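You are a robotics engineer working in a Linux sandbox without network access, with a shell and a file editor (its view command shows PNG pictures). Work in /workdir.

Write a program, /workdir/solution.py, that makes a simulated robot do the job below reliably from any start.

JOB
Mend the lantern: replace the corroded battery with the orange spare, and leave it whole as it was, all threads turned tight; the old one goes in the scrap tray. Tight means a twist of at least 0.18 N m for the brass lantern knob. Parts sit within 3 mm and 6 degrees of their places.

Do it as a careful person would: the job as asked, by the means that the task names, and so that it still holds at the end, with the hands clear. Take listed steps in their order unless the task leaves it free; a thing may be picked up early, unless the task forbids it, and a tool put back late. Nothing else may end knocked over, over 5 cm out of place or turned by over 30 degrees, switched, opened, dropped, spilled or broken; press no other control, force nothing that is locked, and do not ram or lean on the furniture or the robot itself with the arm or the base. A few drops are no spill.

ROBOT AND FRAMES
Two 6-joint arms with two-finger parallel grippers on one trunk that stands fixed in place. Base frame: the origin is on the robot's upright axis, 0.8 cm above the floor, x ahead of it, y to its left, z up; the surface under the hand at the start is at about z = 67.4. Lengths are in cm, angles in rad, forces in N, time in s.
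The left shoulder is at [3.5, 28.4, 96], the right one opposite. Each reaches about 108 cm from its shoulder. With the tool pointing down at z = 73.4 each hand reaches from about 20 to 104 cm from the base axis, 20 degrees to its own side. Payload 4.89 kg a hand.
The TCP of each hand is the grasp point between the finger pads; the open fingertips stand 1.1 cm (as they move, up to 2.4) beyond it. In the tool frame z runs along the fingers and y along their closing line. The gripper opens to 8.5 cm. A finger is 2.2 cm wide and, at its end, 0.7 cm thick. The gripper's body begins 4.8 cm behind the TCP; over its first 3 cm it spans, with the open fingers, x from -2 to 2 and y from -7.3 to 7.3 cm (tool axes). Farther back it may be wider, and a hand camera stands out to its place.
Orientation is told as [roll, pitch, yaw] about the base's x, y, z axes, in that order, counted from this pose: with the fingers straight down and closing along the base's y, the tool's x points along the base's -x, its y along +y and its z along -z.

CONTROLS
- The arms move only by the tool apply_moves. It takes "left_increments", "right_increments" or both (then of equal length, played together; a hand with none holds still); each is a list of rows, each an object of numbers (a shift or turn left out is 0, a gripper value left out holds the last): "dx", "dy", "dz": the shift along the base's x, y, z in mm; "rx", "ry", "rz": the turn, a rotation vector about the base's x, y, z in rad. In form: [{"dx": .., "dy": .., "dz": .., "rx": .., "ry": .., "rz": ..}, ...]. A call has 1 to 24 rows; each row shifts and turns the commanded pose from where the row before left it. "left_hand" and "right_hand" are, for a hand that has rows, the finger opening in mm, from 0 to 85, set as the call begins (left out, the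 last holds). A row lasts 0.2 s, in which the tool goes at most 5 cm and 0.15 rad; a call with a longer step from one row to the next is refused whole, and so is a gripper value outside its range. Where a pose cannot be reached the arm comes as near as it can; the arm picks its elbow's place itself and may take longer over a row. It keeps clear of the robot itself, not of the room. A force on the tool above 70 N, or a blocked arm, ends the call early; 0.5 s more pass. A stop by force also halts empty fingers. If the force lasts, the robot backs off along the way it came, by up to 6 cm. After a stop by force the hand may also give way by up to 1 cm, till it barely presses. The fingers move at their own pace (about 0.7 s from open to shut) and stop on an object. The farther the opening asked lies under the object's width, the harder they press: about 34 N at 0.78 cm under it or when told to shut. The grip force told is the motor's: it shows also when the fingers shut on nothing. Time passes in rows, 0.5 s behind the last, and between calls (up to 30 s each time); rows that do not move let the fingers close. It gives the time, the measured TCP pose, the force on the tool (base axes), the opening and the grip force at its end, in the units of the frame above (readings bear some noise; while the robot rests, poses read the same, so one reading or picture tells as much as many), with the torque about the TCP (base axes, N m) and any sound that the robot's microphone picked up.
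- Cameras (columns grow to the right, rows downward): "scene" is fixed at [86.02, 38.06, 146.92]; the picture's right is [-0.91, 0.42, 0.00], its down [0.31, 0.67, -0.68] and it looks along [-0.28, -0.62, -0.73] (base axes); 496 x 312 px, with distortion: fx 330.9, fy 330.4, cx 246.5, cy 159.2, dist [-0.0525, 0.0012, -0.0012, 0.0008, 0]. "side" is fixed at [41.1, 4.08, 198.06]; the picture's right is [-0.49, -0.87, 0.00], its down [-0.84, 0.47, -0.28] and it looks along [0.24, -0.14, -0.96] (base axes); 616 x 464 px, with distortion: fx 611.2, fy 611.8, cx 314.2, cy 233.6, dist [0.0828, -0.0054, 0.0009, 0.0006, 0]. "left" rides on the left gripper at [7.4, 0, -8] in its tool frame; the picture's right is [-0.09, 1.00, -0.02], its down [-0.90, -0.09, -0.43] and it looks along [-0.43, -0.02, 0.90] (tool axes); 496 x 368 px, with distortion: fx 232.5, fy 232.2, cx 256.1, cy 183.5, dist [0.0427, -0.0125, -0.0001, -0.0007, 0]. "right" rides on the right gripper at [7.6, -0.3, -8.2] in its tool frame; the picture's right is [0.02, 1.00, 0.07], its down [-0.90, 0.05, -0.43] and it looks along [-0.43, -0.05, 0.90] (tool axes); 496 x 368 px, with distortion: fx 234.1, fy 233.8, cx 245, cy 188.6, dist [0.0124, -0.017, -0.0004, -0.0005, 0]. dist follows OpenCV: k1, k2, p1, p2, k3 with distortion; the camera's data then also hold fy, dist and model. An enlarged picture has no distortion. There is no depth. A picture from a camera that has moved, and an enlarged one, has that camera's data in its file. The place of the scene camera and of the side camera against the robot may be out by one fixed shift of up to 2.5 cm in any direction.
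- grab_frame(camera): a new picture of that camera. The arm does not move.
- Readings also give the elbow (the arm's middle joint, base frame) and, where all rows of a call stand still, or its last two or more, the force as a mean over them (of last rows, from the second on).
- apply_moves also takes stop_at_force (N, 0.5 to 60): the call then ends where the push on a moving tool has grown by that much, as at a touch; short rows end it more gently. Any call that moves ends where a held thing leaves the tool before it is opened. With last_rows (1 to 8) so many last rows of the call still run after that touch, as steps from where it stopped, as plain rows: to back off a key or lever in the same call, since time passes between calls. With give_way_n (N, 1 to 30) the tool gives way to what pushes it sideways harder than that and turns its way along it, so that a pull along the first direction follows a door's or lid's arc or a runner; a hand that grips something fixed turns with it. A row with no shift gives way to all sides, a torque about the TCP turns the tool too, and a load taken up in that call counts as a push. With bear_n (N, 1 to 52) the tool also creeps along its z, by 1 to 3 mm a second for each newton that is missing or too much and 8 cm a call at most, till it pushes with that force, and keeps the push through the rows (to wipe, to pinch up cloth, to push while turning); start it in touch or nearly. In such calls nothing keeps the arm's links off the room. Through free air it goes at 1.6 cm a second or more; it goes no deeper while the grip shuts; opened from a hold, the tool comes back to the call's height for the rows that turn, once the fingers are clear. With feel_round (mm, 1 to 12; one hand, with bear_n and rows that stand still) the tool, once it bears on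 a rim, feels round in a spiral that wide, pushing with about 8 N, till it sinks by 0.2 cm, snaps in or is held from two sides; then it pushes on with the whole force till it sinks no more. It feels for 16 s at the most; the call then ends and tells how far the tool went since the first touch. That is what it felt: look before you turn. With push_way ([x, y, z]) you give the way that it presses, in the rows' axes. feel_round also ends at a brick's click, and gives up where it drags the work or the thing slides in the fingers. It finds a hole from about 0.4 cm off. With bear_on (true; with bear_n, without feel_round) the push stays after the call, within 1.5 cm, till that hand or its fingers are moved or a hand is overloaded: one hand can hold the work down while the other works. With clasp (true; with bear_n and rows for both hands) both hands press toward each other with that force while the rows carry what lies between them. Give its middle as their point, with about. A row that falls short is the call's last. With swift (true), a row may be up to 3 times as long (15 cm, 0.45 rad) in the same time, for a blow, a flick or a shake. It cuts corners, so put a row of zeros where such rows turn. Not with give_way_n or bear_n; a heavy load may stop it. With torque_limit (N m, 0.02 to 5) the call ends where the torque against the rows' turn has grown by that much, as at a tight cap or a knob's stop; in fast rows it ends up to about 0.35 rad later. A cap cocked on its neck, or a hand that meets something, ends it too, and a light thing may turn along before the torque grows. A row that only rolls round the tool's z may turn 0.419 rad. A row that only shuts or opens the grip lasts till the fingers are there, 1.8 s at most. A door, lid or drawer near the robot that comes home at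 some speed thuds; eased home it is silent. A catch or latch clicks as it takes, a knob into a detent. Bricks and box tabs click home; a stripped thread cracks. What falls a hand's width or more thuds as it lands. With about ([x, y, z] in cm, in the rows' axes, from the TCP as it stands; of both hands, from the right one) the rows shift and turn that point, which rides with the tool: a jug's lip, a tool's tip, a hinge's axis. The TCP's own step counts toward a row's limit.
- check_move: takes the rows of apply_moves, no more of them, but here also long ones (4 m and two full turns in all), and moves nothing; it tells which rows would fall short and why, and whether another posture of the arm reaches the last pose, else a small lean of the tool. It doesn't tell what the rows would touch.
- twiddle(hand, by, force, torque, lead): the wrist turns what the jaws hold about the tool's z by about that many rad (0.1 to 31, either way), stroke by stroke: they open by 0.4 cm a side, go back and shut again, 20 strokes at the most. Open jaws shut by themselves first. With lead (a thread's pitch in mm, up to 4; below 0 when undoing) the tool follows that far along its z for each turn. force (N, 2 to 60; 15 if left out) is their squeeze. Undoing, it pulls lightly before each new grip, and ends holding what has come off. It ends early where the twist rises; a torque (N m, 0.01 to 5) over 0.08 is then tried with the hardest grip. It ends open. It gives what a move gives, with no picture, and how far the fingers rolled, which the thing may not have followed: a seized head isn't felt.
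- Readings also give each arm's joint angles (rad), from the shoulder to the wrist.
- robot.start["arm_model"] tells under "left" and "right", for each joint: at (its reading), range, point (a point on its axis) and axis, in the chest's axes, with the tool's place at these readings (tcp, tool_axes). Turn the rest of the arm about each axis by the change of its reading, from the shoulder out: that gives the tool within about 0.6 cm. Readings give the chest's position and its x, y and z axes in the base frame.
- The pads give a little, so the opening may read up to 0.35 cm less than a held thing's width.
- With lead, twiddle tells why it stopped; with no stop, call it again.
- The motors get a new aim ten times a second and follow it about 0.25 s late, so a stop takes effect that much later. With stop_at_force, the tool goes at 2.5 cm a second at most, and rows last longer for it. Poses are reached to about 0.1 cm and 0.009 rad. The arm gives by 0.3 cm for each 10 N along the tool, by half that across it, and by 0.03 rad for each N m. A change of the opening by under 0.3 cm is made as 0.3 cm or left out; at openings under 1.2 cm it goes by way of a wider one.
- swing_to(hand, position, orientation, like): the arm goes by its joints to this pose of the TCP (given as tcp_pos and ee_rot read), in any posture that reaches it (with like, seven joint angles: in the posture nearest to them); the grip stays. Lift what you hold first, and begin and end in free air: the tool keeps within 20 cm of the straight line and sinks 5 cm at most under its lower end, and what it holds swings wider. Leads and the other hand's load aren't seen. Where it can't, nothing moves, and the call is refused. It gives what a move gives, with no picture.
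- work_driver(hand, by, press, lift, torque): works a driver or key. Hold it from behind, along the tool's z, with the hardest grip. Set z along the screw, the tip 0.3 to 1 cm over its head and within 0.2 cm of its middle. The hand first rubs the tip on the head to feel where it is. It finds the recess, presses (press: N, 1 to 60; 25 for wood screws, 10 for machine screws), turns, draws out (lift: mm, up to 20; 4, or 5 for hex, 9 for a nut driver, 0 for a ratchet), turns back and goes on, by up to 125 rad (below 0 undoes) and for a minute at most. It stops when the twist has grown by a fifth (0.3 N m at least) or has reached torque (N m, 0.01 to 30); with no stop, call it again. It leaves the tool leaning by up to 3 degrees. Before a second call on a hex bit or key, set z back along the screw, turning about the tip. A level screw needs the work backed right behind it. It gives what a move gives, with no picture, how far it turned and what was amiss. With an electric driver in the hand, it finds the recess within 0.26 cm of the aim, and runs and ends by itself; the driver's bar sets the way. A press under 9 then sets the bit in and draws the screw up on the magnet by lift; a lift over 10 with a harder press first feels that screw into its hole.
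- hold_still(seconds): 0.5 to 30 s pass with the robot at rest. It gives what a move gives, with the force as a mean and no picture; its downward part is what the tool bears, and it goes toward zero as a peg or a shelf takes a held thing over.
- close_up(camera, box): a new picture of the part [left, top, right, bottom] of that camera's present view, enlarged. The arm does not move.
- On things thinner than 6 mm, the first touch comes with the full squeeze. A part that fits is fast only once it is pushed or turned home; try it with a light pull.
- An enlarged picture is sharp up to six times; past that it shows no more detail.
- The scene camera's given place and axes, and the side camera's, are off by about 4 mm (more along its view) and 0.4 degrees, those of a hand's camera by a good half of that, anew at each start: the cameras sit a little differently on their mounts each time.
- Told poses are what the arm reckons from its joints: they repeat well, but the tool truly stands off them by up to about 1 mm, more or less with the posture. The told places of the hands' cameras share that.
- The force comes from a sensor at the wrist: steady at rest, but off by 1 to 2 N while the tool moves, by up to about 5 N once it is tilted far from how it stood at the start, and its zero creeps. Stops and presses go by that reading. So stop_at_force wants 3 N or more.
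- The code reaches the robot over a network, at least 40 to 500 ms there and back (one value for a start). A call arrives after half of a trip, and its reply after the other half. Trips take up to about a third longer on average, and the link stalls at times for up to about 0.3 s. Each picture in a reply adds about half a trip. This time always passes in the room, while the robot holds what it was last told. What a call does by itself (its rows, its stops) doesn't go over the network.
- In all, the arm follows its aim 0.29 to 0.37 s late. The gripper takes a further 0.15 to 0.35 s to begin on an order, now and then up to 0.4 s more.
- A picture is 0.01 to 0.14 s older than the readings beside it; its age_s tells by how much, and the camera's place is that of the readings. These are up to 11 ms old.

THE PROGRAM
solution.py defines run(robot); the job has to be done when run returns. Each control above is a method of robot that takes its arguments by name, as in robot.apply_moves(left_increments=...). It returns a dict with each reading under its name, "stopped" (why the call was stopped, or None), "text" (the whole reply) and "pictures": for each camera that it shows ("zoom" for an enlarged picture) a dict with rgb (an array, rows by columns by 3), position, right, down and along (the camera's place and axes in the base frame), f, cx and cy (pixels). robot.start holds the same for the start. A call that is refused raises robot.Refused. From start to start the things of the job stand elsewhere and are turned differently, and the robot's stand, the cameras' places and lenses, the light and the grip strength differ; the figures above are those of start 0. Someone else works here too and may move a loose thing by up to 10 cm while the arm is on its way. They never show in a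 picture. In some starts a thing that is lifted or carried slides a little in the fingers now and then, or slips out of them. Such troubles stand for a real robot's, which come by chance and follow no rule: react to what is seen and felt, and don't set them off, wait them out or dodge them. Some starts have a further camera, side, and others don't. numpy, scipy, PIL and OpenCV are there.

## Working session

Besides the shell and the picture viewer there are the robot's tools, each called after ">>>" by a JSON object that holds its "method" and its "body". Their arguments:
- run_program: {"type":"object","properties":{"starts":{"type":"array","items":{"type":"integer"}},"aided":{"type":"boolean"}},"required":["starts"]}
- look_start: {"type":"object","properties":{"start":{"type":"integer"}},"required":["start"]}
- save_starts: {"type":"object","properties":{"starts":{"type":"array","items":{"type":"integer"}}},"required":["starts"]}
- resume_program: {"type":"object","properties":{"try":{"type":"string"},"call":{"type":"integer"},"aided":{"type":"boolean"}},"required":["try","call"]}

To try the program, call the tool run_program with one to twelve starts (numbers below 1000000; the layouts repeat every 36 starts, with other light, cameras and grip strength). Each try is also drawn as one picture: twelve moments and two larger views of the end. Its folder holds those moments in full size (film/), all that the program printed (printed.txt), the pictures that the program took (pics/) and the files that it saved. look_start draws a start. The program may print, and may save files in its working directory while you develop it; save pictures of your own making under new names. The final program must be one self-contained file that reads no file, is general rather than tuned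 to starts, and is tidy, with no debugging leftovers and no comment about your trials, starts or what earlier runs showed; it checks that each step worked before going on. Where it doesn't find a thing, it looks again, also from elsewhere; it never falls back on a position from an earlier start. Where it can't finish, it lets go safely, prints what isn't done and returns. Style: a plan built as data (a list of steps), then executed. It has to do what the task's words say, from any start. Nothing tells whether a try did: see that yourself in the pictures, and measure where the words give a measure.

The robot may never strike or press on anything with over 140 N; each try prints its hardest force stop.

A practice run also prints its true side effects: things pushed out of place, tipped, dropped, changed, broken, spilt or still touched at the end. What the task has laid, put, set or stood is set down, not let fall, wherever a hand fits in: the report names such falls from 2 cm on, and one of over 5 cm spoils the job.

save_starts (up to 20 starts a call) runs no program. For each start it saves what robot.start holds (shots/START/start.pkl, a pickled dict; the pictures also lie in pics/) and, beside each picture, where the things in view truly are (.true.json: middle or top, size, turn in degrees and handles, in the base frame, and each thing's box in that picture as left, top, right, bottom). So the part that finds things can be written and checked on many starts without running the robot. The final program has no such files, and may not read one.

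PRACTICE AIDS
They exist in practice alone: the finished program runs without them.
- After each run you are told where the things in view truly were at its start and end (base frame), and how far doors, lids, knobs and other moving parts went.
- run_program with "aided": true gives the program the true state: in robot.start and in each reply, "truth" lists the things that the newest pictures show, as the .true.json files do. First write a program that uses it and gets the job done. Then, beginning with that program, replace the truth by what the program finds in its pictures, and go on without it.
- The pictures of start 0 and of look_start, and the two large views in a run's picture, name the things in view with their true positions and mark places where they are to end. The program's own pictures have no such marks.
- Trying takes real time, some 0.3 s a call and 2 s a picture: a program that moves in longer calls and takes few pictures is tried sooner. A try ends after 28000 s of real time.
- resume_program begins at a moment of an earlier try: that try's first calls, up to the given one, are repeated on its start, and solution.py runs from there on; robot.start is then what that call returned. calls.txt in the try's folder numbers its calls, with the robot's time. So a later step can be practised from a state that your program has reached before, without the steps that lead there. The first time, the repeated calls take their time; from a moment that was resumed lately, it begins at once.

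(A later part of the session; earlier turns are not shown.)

```bash
cd /workdir && cat core.py && cat dev.py && cat build.sh
```

```text
"""Mends the lantern: swaps its corroded battery for the orange spare and closes it up again.

Lengths are in cm, angles in rad, forces in N and torques in N m, in the base frame.
A tool's attitude is a yaw about the upright and a lean about the fingers' closing line.
"""
from dataclasses import dataclass, field, replace
from functools import cached_property

import cv2
import numpy as np
from scipy import ndimage
from scipy.optimize import least_squares
from scipy.spatial.transform import Rotation

UP = np.array([0.0, 0.0, 1.0])
WIDE_OPEN = 8.5
ROLL_LIMIT = 2.85


class Trouble(Exception):
    """A step did not work."""


def attitude(yaw, lean=0.0):
    """The tool's axes as columns; a positive lean swings the fingers away from the camera's side."""
    return Rotation.from_euler("yz", [-lean, yaw]).as_matrix() @ np.diag([-1.0, 1.0, -1.0])


def heading(angle):
    return np.array([np.cos(angle), np.sin(angle), 0.0])


def wrap(angle):
    return (angle + np.pi) % (2 * np.pi) - np.pi


def at_height(point, z):
    return np.array([point[0], point[1], z], float)


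def apart(a, b):
    """Distance in plan."""
    return np.linalg.norm(np.asarray(a)[..., :2] - np.asarray(b)[..., :2], axis=-1)


def tip_reach(opening):
    """How far the fingertips stand beyond the TCP: they swing on links 5.7 cm long."""
    return np.sqrt(5.7 ** 2 - (opening / 2 - 0.65) ** 2) - 3.3


# ---------------------------------------------------------------- arms

class Arm:
    """One arm with its gripper and camera. It keeps track of the pose last commanded."""

    def __init__(self, robot, side, readings):
        self.robot, self.side, self.readings = robot, side, readings
        self.aim, self.aim_axes = self.position, self.axes
        self.yaw, self.lean = self.read("ee_rot")[2], 0.0
        self.lens = robot.start["pictures"][side]
        self.mount = (self.lens["position"] - self.position) @ self.axes
        self.mount_axes = self.axes.T @ np.column_stack([self.lens[k] for k in ("right", "down", "along")])
        self.mount_error = np.zeros(6)
        model = robot.start["arm_model"][side]
        joints, pivots = np.array(model["point"]), np.array(model["axis"])
        self.base = np.array(robot.start["chest position"]) + joints[0] @ np.array(robot.start["chest axes"])
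        self.span = sum(np.linalg.norm(np.cross(joints[a] - joints[b], pivots[1])) for a, b in ((3, 1), (4, 3)))
        self.side_offset = (joints[5] - joints[0]) @ pivots[1]
        self.wrist_link = abs((joints[6] - joints[5]) @ pivots[5])
        self.tool_length = abs((model["tcp"] - joints[5]) @ pivots[6])

    def read(self, name):
        return np.array(self.readings[f"{self.side}_{name}"], float)

    @property
    def position(self):
        return self.read("tcp_pos")

    @property
    def axes(self):
        return Rotation.from_euler("xyz", self.read("ee_rot")).as_matrix() @ attitude(0.0)

    @property
    def opening(self):
        return float(self.read("gripper_width"))

    @property
    def force(self):
        return self.read("ft_force")

    @property
    def twist(self):
        """The torque on the tool about the upright: positive while it tightens."""
        return self.read("wrist_torque")[2]

    def bearing(self, point):
        """The direction of the arm's plane with the wrist over this point."""
        x, y = (point - self.base)[:2]
        return np.arctan2(y, x) - np.arcsin(self.side_offset / np.hypot(x, y))

    def slack(self, point, yaw=None, lean=0.0):
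        """How much farther the arm could stretch in this pose; negative when it is out of reach."""
        axes = attitude(self.bearing(point) if yaw is None else yaw, lean)
        wrist = point - self.tool_length * axes[:, 2]
        bearing = self.bearing(wrist)
        across = heading(bearing + np.pi / 2)
        link = np.cross(axes[:, 2], across)
        link /= np.linalg.norm(link)
        roll = np.arctan2(-link @ axes[:, 1], -link @ axes[:, 0])
        if yaw is not None and (abs(roll) > ROLL_LIMIT + 0.05 or abs(yaw - bearing - roll) > 1.5):
            return -99.0
        return self.span - np.linalg.norm(wrist - self.side_offset * across - self.wrist_link * link - self.base)

    def within_reach(self, point):
        """The nearest point at the same height that the tool reaches pointing down."""
        while self.slack(point) < 0.4:
            point = point - 0.25 * heading(self.bearing(point))
        return point

    def rows_to(self, point=None, yaw=None, lean=None, pace=4.0, turn_pace=0.4):
        """Rows that lead straight from the commanded pose to a new one, which becomes the commanded pose."""
        start = np.r_[self.aim, self.yaw, self.lean]
        goal = np.r_[self.aim if point is None else point,
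                     self.yaw if yaw is None else yaw, self.lean if lean is None else lean]
        way = goal - start
        rows = []
        if not np.allclose(self.aim_axes, attitude(self.yaw, self.lean)):
            turn = Rotation.from_matrix(attitude(self.yaw, self.lean) @ self.aim_axes.T).as_rotvec()
            count = int(np.linalg.norm(turn) / 0.14) + 1
            rows = [np.r_[0.0, 0.0, 0.0, turn / count]] * count
            self.aim_axes = attitude(self.yaw, self.lean)
        if way[:3].any() or start[4] or goal[4]:
            turn_pace = min(turn_pace, 0.14)
        count = int(max(np.linalg.norm(way[:3]) / pace, np.linalg.norm(way[3:]) / turn_pace)) + 1
        for pose in np.linspace(start, goal, count + 1)[1:]:
            axes = attitude(*pose[3:])
            rows.append(np.r_[10 * way[:3] / count, Rotation.from_matrix(axes @ self.aim_axes.T).as_rotvec()])
            self.aim_axes = axes
        self.aim, self.yaw, self.lean = goal[:3], goal[3], goal[4]
        return rows

    def play(self, rows, opening=None, **stops):
        """Sets the fingers, then runs the rows. Tells whether one of the stops asked for ended them."""
        if opening is not None:
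            rows = still(1) + rows
        for first in range(0, len(rows), 24):
            call = {f"{self.side}_increments": [dict(zip(("dx", "dy", "dz", "rx", "ry", "rz"), map(float, row)))
                                                for row in rows[first:first + 24]]}
            if opening is not None and first == 0:
                call[f"{self.side}_hand"] = float(10 * np.clip(opening, 0.0, WIDE_OPEN))
            try:
                self.readings.update(self.robot.apply_moves(**call, **stops))
            except self.robot.Refused as refusal:
                self.resume()
                raise Trouble(f"a move of the {self.side} arm was refused: {refusal}") from refusal
            stopped = self.readings["stopped"]
            if stopped:
                self.resume(stopped)
                if not stops or "left the tool" in stopped:
                    raise Trouble(stopped)
                return True
            due = self.aim - sum(row[:3] for row in rows[first + 24:]) / 10
            if np.linalg.norm(self.position - due) > 0.8 + 0.08 * np.linalg.norm(self.force):
                self.resume()
                raise Trouble(f"the {self.side} arm fell short of its aim")
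        return False

    def resume(self, why=""):
        """Takes up the commanded pose where a stop has left it."""
        if "on the row's line" in why:
            self.aim = at_height(self.aim, self.position[2])
            return
        self.aim, self.aim_axes = self.position, self.axes
        _, pitch, yaw = self.read("ee_rot")
        model = self.robot.start["arm_model"][self.side]
        rolled = self.bearing(self.aim) + self.read("joint angles")[6] * np.sign(model["axis"][6][2])
        self.yaw = rolled + wrap(yaw - rolled)
        self.lean = -pitch if abs(pitch) > 0.03 else 0.0

    def go(self, point=None, yaw=None, lean=None, opening=None, pace=4.0):
        self.play(self.rows_to(point, yaw, lean, pace), opening)

    def trim(self, lever=(0.0, 0.0, 0.0)):
        """Takes up the joints' play, till the point `lever` of the tool is over its commanded place."""
        for _ in range(4):
            miss = self.aim + self.aim_axes @ lever - self.position - self.axes @ lever
            if np.hypot(*miss[:2]) < 0.05:
                return
            self.play([np.r_[8 * miss, 0.0, 0.0, 0.0]])

    def grip(self, opening):
        self.play([], opening)

    def feel_down(self, z, force=4.0, pace=0.2):
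        """Sinks to the height z at most. Tells whether it touched something on the way."""
        return self.play(self.rows_to(at_height(self.aim, z), pace=pace), stop_at_force=force)

    def look(self, point, size):
        """An enlarged picture, `size` high at the point, as nearly centred on it as the camera allows."""
        x, y, depth = ((point - self.position) @ self.axes - self.mount) @ self.mount_axes
        frame = np.array(self.lens["rgb"].shape[1::-1], float)
        half = frame / 2 * np.clip(size * self.lens["f"] / depth / frame[1], 1 / 6, 1.0)
        middle = np.array([x, y]) * self.lens["f"] / depth + [self.lens["cx"], self.lens["cy"]]
        middle = np.clip(middle, half, frame - half)
        box = [int(round(edge)) for edge in np.r_[middle - half, middle + half]]
        return View(self.robot.close_up(camera=self.side, box=box)["pictures"]["zoom"], self)


def still(count):
    return [np.zeros(6)] * count




# ---- development hooks
import builtins, pickle, traceback, functools
_T={}; _C=[0,0]; _D=[0]
def _log(*a):
    with open('log.txt','a') as f: builtins.print(' '*_D[0]+' '.join(str(x) for x in a),file=f)
def _s(x):
    if isinstance(x,Part): return x.name
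    if isinstance(x,Body): return 'B%s%s'%(x.base.round(2),'' if x.axis[2]>.999 else x.axis.round(2))
    if isinstance(x,Arm): return x.side
    if isinstance(x,View): return 'v%d'%x.n
    if isinstance(x,(tuple,list)): return '('+','.join(_s(y) for y in x[:4])+')'
    if isinstance(x,np.ndarray): return str(x.round(2))
    if isinstance(x,(float,np.floating)): return '%.2f'%x
    return str(x)
class _Spy:
    def __init__(s,r): s.r=r; s.start=r.start; s.Refused=r.Refused
    def __getattr__(s,n):
        def f(**k):
            rep=getattr(s.r,n)(**k); _C[1]+=1
            for t in rep.get('truth',[]): _T[t['name']]=t
            if n=='apply_moves':
                h='left' if 'left_increments' in k else 'right'
                extra=[l[:110] for l in rep['text'].split('\n') if not l.startswith(('left','right','chest','clock'))]
                _log('.',_C[1],rep['clock'],h[0],rep[h+'_tcp_pos'],rep[h+'_ee_rot'][1:],'F',rep[h+'_ft_force'],'T',rep[h+'_wrist_torque'][2],'w',rep[h+'_gripper_width'],*extra)
            return rep
        return f
_vi=View.__init__
def _vinit(self,pic,arm):
    _vi(self,pic,arm); self.n=_C[0]; _C[0]+=1
    pickle.dump(dict(pic=pic,side=arm.side,position=arm.position,axes=arm.axes,opening=arm.opening,truth=dict(_T),err=arm.mount_error),open('v%03d_%s.pkl'%(self.n,_TAG[-1]),'wb'))
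View.__init__=_vinit
_TAG=['x']
def _wrap(cls,n,quiet=False):
    f=getattr(cls,n)
    @functools.wraps(f)
    def g(self,*a,**k):
        if not quiet: _log('>',n,*map(_s,a)); _TAG.append(n+''.join('-'+x.name[:3] for x in a if isinstance(x,Part)))
        _D[0]+=1
        try: r=f(self,*a,**k)
        except Trouble as e: _log('!!',n,e); raise
        finally:
            _D[0]-=1
            if not quiet: _TAG.pop()
        if r is not None and not (quiet and _TAG[-1]=='measure_lantern' and a[1]>1): _log('<',n,*(map(_s,a) if quiet else ()),'=',_s(r))
        if n=='measure_lantern': _log('LANTERN',_s(self.lantern),self.lantern.scale.round(3),self.arm.mount_error.round(3),'table',_s(self.table.z))
        if n=='note_held': _log('HOLD',_s(self.hold),self.upright_lean)
        return r
    setattr(cls,n,g)
for _n in 'survey measure_lantern find_spare unscrew put_aside scrap refit screw_down tighten inspect search confirm seen_seated find_foot grasp set_down lower recover sight_tray sink take note_held'.split(): _wrap(Job,_n)
for _n in 'free_spot grip_stance tray_stance'.split(): _wrap(Job,_n,True)
_wrap(Body,'best_near',True); _wrap(Table,'find_tray',True)
_lp=likely_places
def likely_places(*a):
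    for r in _lp(*a): _log('likely',_s(r)); yield r
PLAN=[(w,getattr(Job,f.__name__),n) for w,f,n in PLAN]
_run=run
def run(robot):
    try: _run(_Spy(robot))
    except Exception: builtins.print(traceback.format_exc()[-700:])
#!/bin/sh
cd /workdir; cat core.py vision.py job.py "$@" > solution.py; python3 -c "import solution" && wc -l solution.py
```

```bash
cd /workdir && cat vision.py
```

```text
# ---------------------------------------------------------------- pictures

SLANTS = 12


def values_at(image, pixels):
    """The image's values at a table of pixels; NaN outside it."""
    return cv2.remap(image, pixels.astype(np.float32), None, cv2.INTER_LINEAR, borderValue=(np.nan,) * 4)


def blur(image, width):
    return cv2.GaussianBlur(image, (0, 0), width)


def plan_grid(middle, reach, step):
    """Level points round the middle; `reach` is one half width, or one for x and one for y."""
    x, y = np.meshgrid(*(step * np.arange(-(r // step), r // step + 1) for r in np.ones(2) * reach), indexing="ij")
    return middle + np.dstack([x, y, 0 * x])


class View:
    """An enlarged picture of a hand camera."""

    def __init__(self, picture, arm):
        self.arm, self.picture = arm, picture
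        self.tool_place, self.tool_axes, self.opening = arm.position, arm.axes, arm.opening
        self.colours = picture["rgb"].astype(np.float32)
        self.tones = np.log(self.colours + 8)

    @property
    def camera(self):
        """The camera's place and axes, corrected for how it truly sits on its bracket."""
        axes = np.column_stack([self.picture[k] for k in ("right", "down", "along")])
        shift, turn = self.arm.mount_error.reshape(2, 3)
        return self.picture["position"] + axes @ shift, axes @ Rotation.from_rotvec(turn).as_matrix()

    def project(self, points):
        place, axes = self.camera
        seen = (points - place) @ axes
        return self.picture["f"] * seen[..., :2] / seen[..., 2:].clip(0.1) + [self.picture["cx"], self.picture["cy"]]

    def sample(self, image, points):
        return values_at(image, self.project(points))

    def shows(self, point, margin=0):
        frame = np.array(self.colours.shape[1::-1])
        return bool(np.all(abs(self.project(point) - frame / 2) < frame / 2 + margin))

    def pixel_size(self, point):
        return np.linalg.norm(point - self.camera[0]) / self.picture["f"]

    def in_fingers(self, points):
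        x, y, z = np.moveaxis((points - self.tool_place) @ self.tool_axes, -1, 0)
        behind, outward = tip_reach(self.opening) + 0.1 - z, abs(y) - self.opening / 2
        return (behind > 0) & (outward > 0.05) & (outward < 0.9 + behind) & (abs(x) < 1.2 + 0.5 * (outward > 0.7))

    @cached_property
    def orange(self):
        """How much each pixel's red exceeds its green and its green its blue."""
        return -np.diff(blur(self.tones, 1.5)).max(axis=2)

    @cached_property
    def edges(self):
        """For each of SLANTS directions, how clearly an edge runs that way at each pixel; 0 is chance."""
        x, y = np.meshgrid(*[np.arange(-9.0, 10.0)] * 2)
        strength = []
        for slant in np.arange(SLANTS) * np.pi / SLANTS:
            along, across = x * np.cos(slant) + y * np.sin(slant), y * np.cos(slant) - x * np.sin(slant)
            slope = cv2.filter2D(self.tones, -1, across * np.exp(-across ** 2 / 2.5 - along ** 2 / 32))
            strength.append(np.sqrt(cv2.transform(slope * slope, np.ones((1, 3)))))
        strength = np.array(strength)
        usual = blur(strength.mean(axis=0), 5) + 0.5 * np.median(strength[:, ::4, ::4]) + 1e-6
        return strength ** 2 / (strength ** 2 + 2 * usual ** 2) - 0.2

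    def edges_near(self, pixels, along, reach):
        """For each pixel of an outline: the edge next to it, the direction across that, and a weight."""
        across = along[:, ::-1] * [-1, 1]
        steps = np.arange(-reach - 2, reach + 2.1, 0.25)
        strips = np.mean([values_at(self.colours, (pixels + shift * along)[:, None] + steps[:, None] * across[:, None])
                          for shift in range(-4, 5)], axis=0)
        slope = np.linalg.norm(ndimage.gaussian_filter1d(strips, 3, axis=1, order=1), axis=2)
        slope = np.where(np.isnan(slope).any(axis=1, keepdims=True), 0.0, slope)
        peaks = slope * (slope == ndimage.maximum_filter1d(slope, 5, axis=1))
        best = np.argmax(np.sqrt(peaks) * np.exp(-(steps / reach) ** 2), axis=1)
        strength = peaks[np.arange(len(best)), best]
        return pixels + steps[best, None] * across, across, strength / (strength + 0.2)


# ---------------------------------------------------------------- round things

@dataclass(frozen=True)
class Drum:
    """A cylinder about a thing's axis. One without height is a circle drawn on the thing."""
    radius: float
    bottom: float
    top: float
    dome: float = 0.0
    clear: bool = False
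    orange: int = 0

    def raised(self, by):
        return replace(self, bottom=self.bottom + by, top=self.top + by)

    def lines(self, eye):
        """Points and directions of its rims and flanks, seen from the eye."""
        angles = np.linspace(0, 2 * np.pi, int(14 + 10 * self.radius), endpoint=False)
        outward = np.column_stack([np.cos(angles), np.sin(angles), 0 * angles])
        rise = np.arctan2(self.dome * (-outward @ eye).clip(0), self.radius * abs(eye[2] - self.top))[:, None]
        yield self.radius * np.cos(rise) * outward + (self.top + self.dome * np.sin(rise)) * UP, np.cross(UP, outward)
        if self.top > self.bottom:
            yield self.radius * outward + self.bottom * UP, np.cross(UP, outward)
            distance = np.hypot(*eye[:2])
            count = int(6 * (self.top - self.bottom) * max(distance - self.radius, 0) / np.linalg.norm(eye))
            heights = np.linspace(self.bottom, self.top, count + 2)[1:-1, None]
            for side in (-1, 1) if count else ():
                flank = heading(np.arctan2(eye[1], eye[0]) + side * np.arccos(self.radius / distance))
                yield self.radius * flank + heights * UP, np.tile(UP, (count, 1))


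@dataclass
class Body:
    """A stack of drums somewhere: the middle of its underside, its scale along its axes, and those axes."""
    drums: list
    base: np.ndarray
    scale: np.ndarray
    axes: np.ndarray = field(default_factory=lambda: np.eye(3))

    @property
    def radius(self):
        return max(drum.radius for drum in self.drums) * self.scale[0]

    @property
    def height(self):
        return max(drum.top + drum.dome for drum in self.drums) * self.scale[2]

    @property
    def axis(self):
        return self.axes[:, 2]

    @property
    def middle(self):
        return self.base + self.axis * self.height / 2

    @property
    def underside(self):
        """The point below its middle on the level that it rests on."""
        return self.middle - (abs(self.axis[2]) * self.height / 2 + np.hypot(*self.axis[:2]) * self.radius) * UP

    def resting(self, point, tilt=0.0, turn=0.0):
        """The body resting on this point, its top tilted toward the direction `turn`."""
        body = replace(self, axes=Rotation.from_euler("yz", [tilt, turn]).as_matrix())
        return replace(body, base=body.base + point - body.underside)

    def spread(self, points):
        return (points * self.scale) @ self.axes.T

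    def outline(self, view):
        """Points and directions of the lines that the view can see, in the body's own frame."""
        eye = (view.camera[0] - self.base) @ self.axes / self.scale
        points, ways = map(np.vstack, zip(*(line for drum in self.drums for line in drum.lines(eye))))
        rays = points + np.geomspace(0.005, 0.8, 40)[:, None, None] * (eye - points)
        radii, heights = np.hypot(rays[..., 0], rays[..., 1]), rays[..., 2]
        hidden = view.in_fingers(self.base + self.spread(rays))
        for drum in self.drums:
            if not drum.clear:
                hidden |= (radii < drum.radius - 0.02) & (heights > drum.bottom) & (heights < drum.top)
        shown = ~hidden.any(axis=0)
        return points[shown], ways[shown]

    def trace(self, view, points, ways):
        """The pixels of an outline and its unit directions in the picture."""
        pixels = view.project(self.base + self.spread(points))
        along = view.project(self.base + self.spread(points + 0.01 * ways)) - pixels
        return pixels, along / np.linalg.norm(along, axis=1, keepdims=True)

    def likeness(self, view, bases):
        """How well the picture's edges and colours bear the body out, for a table of bases near its own."""
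        points, ways = self.outline(view)
        along = self.trace(view, points, ways)[1]
        slants = np.rint(np.arctan2(along[:, 1], along[:, 0]) * SLANTS / np.pi).astype(int) % SLANTS
        x, y = np.moveaxis(np.rint(view.project(bases[:, :, None] + self.spread(points))).astype(int), -1, 0)
        _, height, width = view.edges.shape
        inside = (x >= 0) & (x < width) & (y >= 0) & (y < height)
        score = np.sum(inside * view.edges[slants, y * inside, x * inside], axis=-1) / (len(points) + 5)
        colours = [drum.orange * view.sample(view.orange, bases + self.spread(z * UP))
                   for drum in self.drums if drum.orange for z in np.linspace(drum.bottom, drum.top, 4)]
        if colours:
            score = score * np.clip(np.nan_to_num(np.max(colours[:4], axis=0) + colours[-1]) / 0.3, 0.2, 1.0)
        return score

    def likeness_map(self, view, grid):
        """The likeness for each base of a wide grid, worked out tile by tile."""
        scores = np.zeros(grid.shape[:2])
        for i, j in np.ndindex(*-(-np.array(scores.shape) // 32)):
            tile = np.s_[32 * i:32 * i + 32, 32 * j:32 * j + 32]
            body = replace(self, base=grid[tile].mean(axis=(0, 1)))
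            if view.shows(body.base, margin=60):
                scores[tile] = body.likeness(view, grid[tile])
        return scores

    def best_near(self, view, reach):
        """The best likeness within level reach of the base, and the body moved there."""
        grid = plan_grid(self.base, reach, 1.5 * view.pixel_size(self.base))
        scores = self.likeness_map(view, grid)
        return scores.max(), replace(self, base=grid.reshape(-1, 3)[scores.argmax()])


def fit(sightings, posed, spreads, known=lambda body: []):
    """Fits the body posed(changes) to the edges next to the (view, body) sightings.

    `spreads` are the changes' likely sizes; `known` gives further misses that ought to be zero.
    """
    def misses(guess):
        body = posed(guess * spreads)
        gaps = np.concatenate([weights * np.sum((view.project(body.base + body.spread(points)) - edges) * across, axis=1)
                               for view, points, edges, across, weights in matches])
        return np.r_[guess / 2, known(body), tolerance * np.sign(gaps) * np.sqrt(np.log1p((gaps / tolerance) ** 2))]

    guess = np.zeros(len(spreads))
    for reach, tolerance in ((2.5, 2.0), (2.5, 0.6), (2.0, 0.5), (1.5, 0.4)):
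        matches = []
        for view, body in sightings:
            points, ways = body.outline(view)
            matches.append((view, points, *view.edges_near(*body.trace(view, points, ways), reach)))
        guess = least_squares(misses, guess, max_nfev=20).x
        sightings = [(view, posed(guess * spreads)) for view, _ in sightings]
    return posed(guess * spreads)


def fit_place(sightings):
    """The sighted body, moved level onto its edges."""
    body = sightings[-1][1]
    return fit(sightings, lambda shift: replace(body, base=body.base + [*shift, 0.0]), np.ones(2))


def calibrate(views, body, known=lambda body: []):
    """Fits a body's place and size together with the camera's seat on its bracket."""
    sizes = [replace(body, scale=np.array([wide, wide, high]))
             for wide in np.arange(0.91, 1.1, 0.03) for high in np.arange(0.83, 1.1, 0.04)]
    body = max(sizes, key=lambda size: size.best_near(views[0], 1.2)[0])

    def posed(change):
        views[0].arm.mount_error = change[5:]
        return replace(body, base=body.base + change[:3], scale=body.scale + change[[3, 3, 4]])

    sightings = [(view, body.best_near(view, 1.2)[1]) for view in views]
    return fit(sightings, posed, np.repeat([1.0, 0.05, 0.2, 0.004], [3, 2, 3, 3]), known)


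def likely_places(bodies, views, grid, allowed, count):
    """The best few (likeness, body) over a grid of table points; each body's base is counted from such a point."""
    maps = []
    for body in bodies:
        each = [ndimage.maximum_filter(body.likeness_map(view, grid + body.base), 5) for view in views]
        maps.append(np.sort(each, axis=0)[-2:].mean(axis=0))
    which, scores = np.argmax(maps, axis=0), blur(np.max(maps, axis=0), 0.7) * allowed
    for _ in range(count):
        best = np.unravel_index(scores.argmax(), scores.shape)
        body = bodies[which[best]]
        yield scores[best], replace(body, base=grid[best] + body.base)
        scores[apart(grid, grid[best]) < 3.0] = 0.0


# ---------------------------------------------------------------- the table and the tray

TRAY_HALF_SIZE = (5.8, 4.6)


def disc(radius):
    return cv2.getStructuringElement(cv2.MORPH_ELLIPSE, (2 * int(radius) + 1,) * 2)


def mean_of_seen(layers):
    """The mean of stacked maps, leaving out the NaN of what a view doesn't show."""
    return np.nansum(layers, axis=0) / np.isfinite(layers).sum(axis=0).clip(1)


class Table:
    """The table top, found where the wood grain of neighbouring views coincides."""
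    STEP = 0.25

    def __init__(self, views, middle, reach):
        grains = []
        for view in views:
            grain = np.gradient(blur(view.tones.mean(axis=2), 1.8), axis=1)
            grain -= blur(grain, 6)
            grains.append(grain / np.sqrt(blur(grain ** 2, 6) + 1e-9))

        def agreement(z, step):
            grid = plan_grid(at_height(middle, z), reach, step)
            seen = [view.sample(grain, grid) for view, grain in zip(views, grains)]
            return mean_of_seen([seen[i] * seen[i + 1] for i in range(len(views) - 1) if views[i].arm is views[i + 1].arm])

        self.z = max(middle[2] + np.arange(-12, 12, 0.1), key=lambda z: agreement(z, 0.7).sum())
        self.grid = plan_grid(at_height(middle, self.z), reach, self.STEP)
        wood = (blur(agreement(self.z, self.STEP), 1 / self.STEP) > 0.3).astype(np.uint8)
        wood = cv2.morphologyEx(wood, cv2.MORPH_OPEN, disc(3 / self.STEP))
        if not wood.any():
            raise Trouble("the table is not in sight")
        top = cv2.fillConvexPoly(0 * wood, cv2.convexHull(cv2.findNonZero(wood)), 1)
        contrast = mean_of_seen([np.linalg.norm(np.gradient(view.sample(blur(view.tones, 2), self.grid), axis=(0, 1)),
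                                                axis=(0, 3)) for view in views])
        self.inset = self.STEP * ndimage.distance_transform_edt(top)
        self.room = self.STEP * ndimage.distance_transform_edt(~ndimage.binary_fill_holes((contrast > 0.2) & (self.inset > 2)))

    def read(self, chart, points):
        """The value of one of the table's charts at these points."""
        cells = np.moveaxis((points - self.grid[0, 0])[..., :2] / self.STEP, -1, 0)
        return ndimage.map_coordinates(chart, cells, order=0)

    def find_tray(self, views):
        """The middle of the four red walls of the tray and the area of what lies in it, or None."""
        red = mean_of_seen([view.sample(blur(view.tones[..., 0] - view.tones[..., 1], 1.5), self.grid + 1.5 * UP)
                            for view in views]).astype(np.float32)
        redder = (red - np.median(red[(red != 0) & (self.inset > 0)])).clip(0.0, 0.4)
        offsets = plan_grid(np.zeros(3), 10.0, self.STEP)
        scores = []
        for turn in np.arange(0, np.pi, 0.15):
            walls = []
            for side in range(4):
                distance, half_length = np.roll(TRAY_HALF_SIZE, side)
                beyond, along = (offsets @ heading(turn + (side + quarter) * np.pi / 2) for quarter in (0, 1))
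                wall, outside = ((abs(beyond - distance - gap) < 0.6) & (abs(along) < half_length) for gap in (-0.4, 1.1))
                walls.append(cv2.filter2D(redder, -1, wall / wall.sum() - outside / outside.sum()))
            scores.append(np.sort(walls, axis=0)[:2].mean(axis=0))
        scores = np.max(scores, axis=0) * (self.inset > 0)
        middle = self.grid.reshape(-1, 3)[scores.argmax()]
        dull = cv2.morphologyEx(red, cv2.MORPH_BLACKHAT, disc(1.3 / self.STEP)) > 0.2
        return (middle, np.sum(dull[apart(self.grid, middle) < 4.3]) * self.STEP ** 2) if scores.max() > 0.13 else None
```

```bash
cd /workdir && sed -n 1,420p job.py
```

```text
# ---------------------------------------------------------------- the lantern's build
# These are proportions: the lantern's true width and height are measured, and scale them.

FOOT = [Drum(4.5, 0.0, 0.85)]
SOCKET = [Drum(0.845, -0.4, 1.67)]
CELL = [Drum(0.63, 0.0, 4.75), Drum(0.25, 4.9, 4.9)]
ORANGE_CELL = [Drum(0.63, 0.0, 3.85, orange=1), Drum(0.63, 3.85, 4.75, orange=-1), CELL[1]]
GLOBE = [Drum(2.5, 0.0, 6.8, clear=True), Drum(2.3, 0.0, 6.8, clear=True)]
HOOD = [Drum(2.6, 0.54, 2.1), Drum(2.38, 2.1, 2.1), Drum(1.15, 2.1, 2.1), Drum(0.31, 2.1, 2.1)]
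KNOB = [Drum(1.08, 0.0, 1.34, dome=0.42)]
LANTERN = FOOT + [drum.raised(7.6) for drum in HOOD[:2]] + [drum.raised(9.8) for drum in KNOB]
HOOD_TOP = 9.7
SOCKET_OFFSET = 1.22
HOLDER_PLATE = 1.2


@dataclass(eq=False)
class Part:
    """A piece that comes off the lantern or goes onto it."""
    name: str
    drums: list
    grip: float        # how far below its top the fingertips take it
    seat: float        # the height of its underside when it is set on the lantern
    entry: float       # how far it sinks from where it meets the lantern to its seat
    sure: float        # the likeness from which it counts as seen
    seated: bool = True
    body: Body = None
    seat_yaw: float = None
    rest_yaw: float = None

    @property
    def is_cell(self):
        return self.drums[-1] == CELL[-1]


# ---------------------------------------------------------------- the work

WORKPLACE = np.array([82.0, 3.0, 68.0])
WORKPLACE_REACH = (32.0, 68.0)
HAND_BALLS = np.array([(7.5, 0, -8.5, 3.0), (0, 0, -12, 4.5), (0, 0, -20, 5.5), (0, 0, -28, 7.5)]
                      + [(0, side * y, z, radius) for side in (-1, 1)
                         for y, z, radius in ((5.3, -6, 2.3), (4.5, -2, 1.7), (3.3, 1.2, 1.2))])
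HELPER_LEAN = 0.35
RIGHTING_LEAN = 0.5
TRAY_TILT = 0.85
ARM_GIVE = np.array([0.012, 0.012, 0.05])
SQUEEZE = 0.8
STROKE = 2.78
TWIST_AIM = 0.25
TWIST_ENOUGH = 0.205


class Job:
    """What is known of the workplace, and the handgrips of the repair."""

    def __init__(self, robot):
        readings = dict(robot.start)
        self.arms = [Arm(robot, side, readings) for side in ("left", "right")]
        self.arm = self.worker = self.helper = None
        self.parts = {part.name: part for part in (
            Part("knob", KNOB, grip=1.2, seat=10.25, entry=0.75, sure=0.33),
            Part("hood", HOOD, grip=1.35, seat=7.6, entry=3.4, sure=0.28),
            Part("globe", GLOBE, grip=2.5, seat=1.4, entry=0.8, sure=0.16),
            Part("old battery", CELL, grip=2.3, seat=2.6, entry=1.67, sure=0.24),
            Part("spare", ORANGE_CELL, grip=2.3, seat=2.6, entry=1.67, sure=0.24, seated=False))}
        self.held = self.hold = None
        self.views = []
        self.table = self.lantern = self.socket = self.tray = self.relay = None
        self.bad_spots = []

    # ------------------------------------------------------------ moving about

    @property
    def travel_height(self):
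        """The TCP's height at which the fingers and what they hold pass over the lantern."""
        below = max(2.4, np.linalg.norm(self.hold.base)) if self.held else 2.4
        return self.lantern.base[2] + self.lantern.height + 1.2 + below

    def travel(self, point, yaw, lean=0.0):
        """Rises, crosses over everything with the tool upright and ends above the point."""
        arm = self.arm
        start, goal = (at_height(end, max(end[2], self.travel_height)) for end in (arm.aim, point))
        rows = arm.rows_to(start, pace=1.2 if self.held else 3.0) + still(1) if start[2] > arm.aim[2] else []
        if arm.lean:
            rows += arm.rows_to(arm.within_reach(start), lean=0.0)
        over = arm.within_reach(goal)
        rows += arm.rows_to(over, arm.yaw + arm.bearing(over) - arm.bearing(arm.aim), pace=3.0) + arm.rows_to(yaw=yaw)
        if lean:
            rows += arm.rows_to(goal, lean=lean, pace=3.0)
        arm.play(rows, None if self.held or arm.opening > 8.0 else WIDE_OPEN)

    def withdraw(self, arm):
        arm.go(np.array([48.0, np.copysign(48.0, arm.base[1]), self.table.z + 32]), 0.0, 0.0)

    def stand_clear(self):
        if self.arm:
            self.travel(self.arm.aim, self.arm.bearing(self.arm.aim))
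            self.withdraw(self.arm)

    def use(self, arm):
        if arm is not self.arm:
            self.stand_clear()
            self.arm = arm

    def standing(self, but=None):
        """The bodies on the table that a hand has to keep clear of."""
        return [self.lantern] + [part.body for part in self.parts.values()
                                 if part.body and not part.seated and part not in (but, self.held)]

    def stance(self, arm, tcp_for, leans, liked=None, yaws=None, avoid=None):
        """The roomiest (TCP, yaw, lean) that the arm reaches, with the first lean that has any, or None."""
        avoid = self.standing() if avoid is None else avoid
        for lean in leans:
            bearing = arm.bearing(tcp_for(0.0, 0.0))
            near = bearing if liked is None else liked
            options = []
            for yaw in near + np.arange(-40, 41) * 0.14 if yaws is None else yaws:
                point = tcp_for(yaw, lean)
                above = at_height(point, self.travel_height + (0.0 if self.held else 2.5))
                if abs(yaw - bearing) > ROLL_LIMIT - 0.05 or min(arm.slack(p, yaw, lean) for p in (point, above)) < 0.4:
                    continue
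                balls = point + HAND_BALLS[:, :3] @ attitude(yaw, lean).T
                room = min([2.0] + [np.min(np.hypot((apart(balls, body.middle) - min(body.radius, 3.0)).clip(0),
                                                    (balls[:, 2] - body.base[2] - body.height).clip(0)) - HAND_BALLS[:, 3])
                                    for body in avoid])
                if room > -0.5:
                    options.append((room - 0.3 * abs(yaw - near), yaw))
            if options:
                yaw = max(options)[1]
                return tcp_for(yaw, lean), yaw, lean
        return None

    def free_spot(self, shared=False):
        """A bare spot of the table near the lantern, for the working hand or for both, or None."""
        spots = self.table.grid[::2, ::2].reshape(-1, 3) * [1, 1, 0] + self.lantern.base * UP
        inset, room = (self.table.read(chart, spots) for chart in (self.table.inset, self.table.room))
        taken = [(self.lantern.base, 10.5), (self.tray, 11.0)] + [(body.middle, 8.5) for body in self.standing()]
        taken += [(spot, 7.5) for spot in self.bad_spots + ([] if shared or self.relay is None else [self.relay])]
        free = (inset > 4.5) & (room > 4.0) & np.all([apart(spots, place) > gap for place, gap in taken], axis=0)
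        cost = apart(spots, self.lantern.base) - 1.5 * inset.clip(0, 12)
        for spot in spots[free][np.argsort(cost[free])]:
            above = spot + 20 * UP
            if self.worker.slack(above) > 1.0 and (
                    not shared or self.helper.slack(above, self.helper.bearing(spot), HELPER_LEAN) > 1.0):
                return spot
        return None

    # ------------------------------------------------------------ looking

    def look_at(self, point, size, yaw, height=0.0, shift=0.0):
        """A picture of the point from above it, or from as near as the arm gets."""
        z = max(self.travel_height, self.table.z + height)
        vantage = self.arm.within_reach(at_height(point + shift, z))
        bearing = self.arm.bearing(vantage)
        self.travel(vantage, np.clip(yaw, bearing - STROKE, bearing + STROKE))
        return self.arm.look(point, size)

    def survey(self):
        """Looks along the table with both hands, from a little farther out each time."""
        x = 62.0 + len(self.views)
        stations = [(self.arms[1], y) for y in (-2, -20, -38, -56)] + [(self.arms[0], y) for y in (62, 44, 26, 8)]
        self.arms[0].go(np.array([x, 62.0, 110.0]), 0.0, 0.25)
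        for arm, y in stations:
            arm.go(np.array([x, y, 110.0]), 0.0, 0.25, WIDE_OPEN if arm.opening < 8.0 else None)
            self.views.append(arm.look(np.array([x + 17, y, WORKPLACE[2]]), 50.0))
        self.table = Table(self.views[-8:], WORKPLACE, WORKPLACE_REACH)
        usual = Body(LANTERN, np.zeros(3), np.array([1.0, 1.0, 0.95]))
        likeness, self.lantern = next(likely_places([usual], self.views[-8:], self.table.grid, self.table.inset > 0, 1))
        tray = self.table.find_tray(self.views)
        if likeness < 0.27 or not tray:
            raise Trouble(f"the {'lantern' if tray else 'scrap tray'} is not in sight")
        self.tray = tray[0]
        self.helper, self.worker = sorted(self.arms, key=lambda arm: arm.slack(self.lantern.base + 19 * UP))
        self.withdraw(self.helper)
        self.arm = self.worker

    def find_foot(self, yaw):
        """Looks at the lantern with the hand at this yaw, following it if it has been moved. Gives the view."""
        for turn in (0.0, 1.5, -1.5):
            foot = replace(self.lantern, drums=FOOT)
            view = self.look_at(foot.base + (4.0 if self.held else 5.5) * UP, 15.0, yaw)
            likeness, foot = foot.best_near(view, 1.5)
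            if likeness > 0.28:
                self.lantern.base = fit_place([(view, foot)]).base
                return view
            view = self.look_at(foot.base, 36.0, self.arm.bearing(foot.base) + turn, height=28.0)
            likeness, foot = foot.best_near(view, 15.0)
            if likeness > 0.25:
                self.lantern.base = foot.base
        raise Trouble("the lantern is not in sight")

    def measure_lantern(self):
        """Measures the lantern, and the hand camera with it, from five sides and by a touch on the hood."""
        arm = self.arm
        bearing = arm.bearing(self.lantern.base)
        views = [self.find_foot(bearing)]
        for turn, shift, height in ((0.0, -5.0, 21.0), (1.6, 6.0, 18.0), (-1.9, 0.0, 17.0), (-STROKE, 0.0, 0.0)):
            yaw = bearing + turn
            views.append(self.look_at(self.lantern.base + 6.5 * UP, 14.0, yaw, height, shift * heading(yaw)))
        lantern = calibrate(views, self.lantern)
        if min(lantern.best_near(view, 0.1)[0] for view in views) < 0.35:
            arm.mount_error = np.zeros(6)
            raise Trouble("the views of the lantern disagree")
        astride = 3.4
        touch = lantern.base + (HOOD_TOP * lantern.scale[2] + tip_reach(astride)) * UP
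        arm.go(touch + 1.2 * UP, opening=astride, pace=1.0)
        if not arm.feel_down(touch[2] - 1.2):
            raise Trouble("the hood was not felt")
        top = arm.position[2] - tip_reach(astride)
        self.lantern = calibrate(views, lantern, lambda body: [100 * (body.base[2] + HOOD_TOP * body.scale[2] - top)])

    def find_socket(self, view, filled):
        """Finds the cell socket's offset from the lantern's axis."""
        socket = replace(self.seat(self.parts["hood"]), drums=SOCKET + CELL * filled)
        socket.base[2] = self.lantern.base[2] + self.parts["spare"].seat * socket.scale[2]
        ring = np.array([[socket.base + SOCKET_OFFSET * socket.scale[0] * heading(a) for a in np.arange(0, 6.28, 0.04)]])
        likeness, socket = replace(socket, base=ring[0, socket.likeness(view, ring).argmax()]).best_near(view, 0.25)
        if likeness < 0.2:
            raise Trouble("the battery socket is not in sight")
        self.socket = at_height(fit_place([(view, socket)]).base - self.lantern.base, 0.0)

    def seat(self, part):
        """The part's body when it is set on the lantern."""
        base = self.lantern.base + part.seat * self.lantern.scale[2] * UP
        return Body(part.drums, base + self.socket if part.is_cell else base, self.lantern.scale)

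    def seat_yaws(self, part):
        """The yaws at which the hand may work at the part's seat: a cell's fingers must pass beside the rod."""
        if not part.is_cell:
            return None
        return np.arctan2(-self.socket[1], -self.socket[0]) + np.pi * np.arange(-2, 3)

    def sight_seat(self, part):
        """Looks at the part's seat from the side that the hand will work from. Gives the view."""
        bearing = self.arm.bearing(self.lantern.base)
        if not part.is_cell:
            return self.find_foot(bearing if part.seat_yaw is None else part.seat_yaw)
        for _ in range(3):
            view = self.find_foot(bearing if self.socket is None else self.socket_yaw)
            self.find_socket(view, part.seated)
            part.seat_yaw = self.socket_yaw
            if abs(part.seat_yaw - self.arm.yaw) < 0.4:
                break
        return view

    @property
    def socket_yaw(self):
        """The yaw that has the camera on the socket's side of the rod or, failing that, opposite."""
        bearing = self.arm.bearing(self.lantern.base)
        roll = wrap(np.arctan2(-self.socket[1], -self.socket[0]) - bearing)
        return bearing + (roll if abs(roll) < STROKE - 0.1 else wrap(roll + np.pi))

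    def seen_seated(self, part):
        view = self.sight_seat(part)
        part.body = self.seat(part)
        return part.body.best_near(view, 0.25)[0] > part.sure

    def confirm(self, part, guesses, yaw=None):
        """Looks closely from two sides; the guess that both views bear out best becomes the part's body."""
        middle = guesses[0].middle
        bearing = self.arm.bearing(middle)
        if yaw is None or self.arm.slack(at_height(middle, self.travel_height)) < 0.4:
            yaw = bearing + 0.7
        views = [self.look_at(middle, 7.0 + guesses[0].height * 0.8, side)
                 for side in (yaw - np.copysign(1.4, yaw - bearing), yaw)]
        results = []
        for guess in guesses:
            (first, one), (second, other) = (guess.best_near(view, 1.5) for view in views)
            results.append(((first + second) / 2 - 0.15 * max(apart(one.base, other.base) - 0.2, 0.0), one, other))
        likeness, *bodies = max(results, key=lambda result: result[0])
        if likeness > part.sure:
            part.body = fit_place(list(zip(views, bodies)))
        return likeness > part.sure

    def variants(self, body):
        """The body on the table and on something low, and a little turned if it is lying."""
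        tilt, turn = np.arccos(body.axis[2].clip(-1, 1)), np.arctan2(body.axis[1], body.axis[0])
        turns = turn + np.linspace(-0.15, 0.15, 7) if abs(body.axis[2]) < 0.5 else [0.0]
        return [body.resting(at_height(body.middle, self.lantern.base[2] + rise * body.scale[2]), tilt, turn)
                for rise in (0.0, HOLDER_PLATE) for turn in turns]

    def arm_for(self, point):
        """The working hand if it reaches the point when it leans, else the hand that is nearer."""
        above = at_height(point, self.travel_height + 3.0)
        if self.worker.slack(above, self.worker.bearing(point), 0.45) > 1.0:
            return self.worker
        return max(self.arms, key=lambda arm: arm.slack(above))

    def search(self, part):
        """Combs the table round the part's last place for it, standing, lying or upside down."""
        last = part.body.middle
        tilts = [(0.0, 0.0)] + [(np.pi, 0.0)] * (part.drums != GLOBE)
        tilts += [(np.pi / 2, turn) for turn in np.arange(0, np.pi * (1 if part.drums == GLOBE else 2), 0.17)]
        postures = [part.body.resting(np.zeros(3), *tilt) for tilt in tilts]
        spots = plan_grid(at_height(last, self.lantern.base[2]), 33.0, 16.0).reshape(-1, 3)
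        for spot in sorted(spots, key=lambda spot: apart(spot, last)):
            grid = plan_grid(spot, 9.0, 0.15)
            allowed = self.table.read(self.table.inset, grid) > 0
            if part.drums != ORANGE_CELL:
                allowed &= (self.table.read(self.table.room, grid) > 0.5) | (apart(grid, self.lantern.base) < 8.0)
            for body in self.standing(but=part)[1:]:
                allowed &= apart(grid, body.middle) > body.radius + 0.5
            if allowed.mean() < 0.1 or self.arm_for(spot).slack(spot + 20 * UP) < -14.0:
                continue
            self.use(self.arm_for(spot))
            view = self.look_at(spot + UP, 26.0, self.arm.bearing(spot), height=22.0)
            for likeness, guess in likely_places(postures, [view], grid, allowed, 2):
                if likeness > 0.75 * part.sure and self.confirm(part, self.variants(guess)):
                    return
        raise Trouble(f"the {part.name} is not to be found")

    def find_spare(self):
        spare = self.parts["spare"]
        upright = Body(ORANGE_CELL, HOLDER_PLATE * self.lantern.scale[2] * UP, self.lantern.scale)
        grid = plan_grid(self.lantern.base, (22.0, 45.0), 0.15)
        nearness = (self.table.read(self.table.inset, grid) > 0) * (1 - apart(grid, self.lantern.base) / 100)
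        for _, guess in likely_places([upright], self.views[-8:], grid, nearness * (apart(grid, self.lantern.base) > 6), 4):
            if self.arm_for(guess.base).slack(guess.base + 15 * UP) > -14.0:
                self.use(self.arm_for(guess.base))
                if self.confirm(spare, self.variants(guess)):
                    break
        else:
            spare.body = upright.resting(self.lantern.base)
            self.search(spare)
        self.relay = self.free_spot(shared=True)

    # ------------------------------------------------------------ taking and leaving

    def grip_stance(self, part):
        """The stance in which the hand in use can take the part where it is, or None."""
        body, yaws = part.body, None
        pads = body.middle + max(body.height / 2 - part.grip * body.scale[2] + 0.8, 0.4) * (
            body.axis if body.axis[2] > -0.5 else UP)

        def tcp_for(yaw, lean):
            fingers = attitude(yaw, lean)[:, 2]
            tips = pads + 0.8 * fingers
            tips[2] = max(tips[2], body.underside[2] + 0.2 + 1.1 * abs(np.sin(lean)))
            return tips - tip_reach(2 * body.radius) * fingers

        leans = (0.0, 0.15, 0.3, 0.45) if self.arm is self.worker else (HELPER_LEAN, 0.5)
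        if part.seated:
            return self.stance(self.arm, tcp_for, leans, part.seat_yaw, self.seat_yaws(part), self.standing()[1:])
        if body.axis[2] < 0.5:
            leans = [RIGHTING_LEAN]
        if abs(body.axis[2]) < 0.5:
            bearing = self.arm.bearing(pads)
            yaws = [bearing + np.clip(wrap(np.arctan2(-body.axis[1], -body.axis[0]) - bearing), -2.72, 2.72)]
        return self.stance(self.arm, tcp_for, leans, part.rest_yaw, yaws, self.standing(but=part))

    def locate(self, part):
        """Makes sure of the part's place just before it is taken."""
        if part.seated:
            if self.seen_seated(part):
                return
            part.seated = False
        else:
            stance = self.grip_stance(part)
            if self.confirm(part, [part.body], stance[1] if stance else None):
                return
        self.search(part)

    def grasp(self, part, point, yaw, lean):
        arm, width = self.arm, 2 * part.body.radius
        self.travel(point, yaw, lean)
        arm.go(point + (part.grip + 0.8) * UP, opening=width + (1.0 if part.seated and part.is_cell else 1.8), pace=2.0)
        if arm.feel_down(point[2], force=5.0, pace=0.5) and arm.position[2] > point[2] + part.grip / 2:
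            raise Trouble(f"the fingers met something on their way to the {part.name}")
        arm.trim()
        arm.grip(width - SQUEEZE)
        if abs(arm.opening - width) > 0.35:
            raise Trouble(f"the fingers missed the {part.name}")
        self.note_held(part, part.body)

    def note_held(self, part, body):
        """Notes the body's place in the tool's frame; the fingers have centred it between them."""
        arm = self.arm
        if part.seated:
            part.seat_yaw = arm.yaw
        self.held, part.seated = part, False
        self.hold = replace(body, base=(body.base - arm.position) @ arm.axes * [1, 0, 1], axes=arm.aim_axes.T @ body.axes)

    def carried(self, point, axes):
        """The held body with the tool in this pose."""
        return replace(self.hold, base=point + axes @ self.hold.base, axes=axes @ self.hold.axes)

    @property
    def upright_lean(self):
        """The tool's lean at which the held part is upright."""
        return round(float(np.arctan2(-self.hold.axis[0], -self.hold.axis[2])), 6)

    def still_holding(self):
        return abs(self.arm.opening - 2 * self.hold.radius) < 0.4

    def take(self, part, taker=None):
        """Gets the part into the hand, after standing it up or having it passed over if need be."""
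        taker = taker or self.worker
        for _ in range(5):
            if self.held is part:
                return
            self.use(taker if taker is self.helper or part.seated else self.arm_for(part.body.middle))
            self.locate(part)
            stance = self.grip_stance(part)
            if not stance:
                if self.arm is self.arm_for(part.body.middle):
                    break
                continue
            upright = part.body.axis[2] > 0.5
            self.grasp(part, *stance)
            if self.arm is not taker or not upright:
                self.set_down(shared=self.arm is not self.worker)
        if self.held is not part:
            raise Trouble(f"the {part.name} cannot be got at")

    def let_go(self, gap=1.4):
        """Opens the fingers a little and lifts them clear."""
        arm, self.held = self.arm, None
        arm.play(arm.rows_to(at_height(arm.aim, max(arm.aim[2], self.travel_height)), pace=2.0), arm.opening + gap)
```

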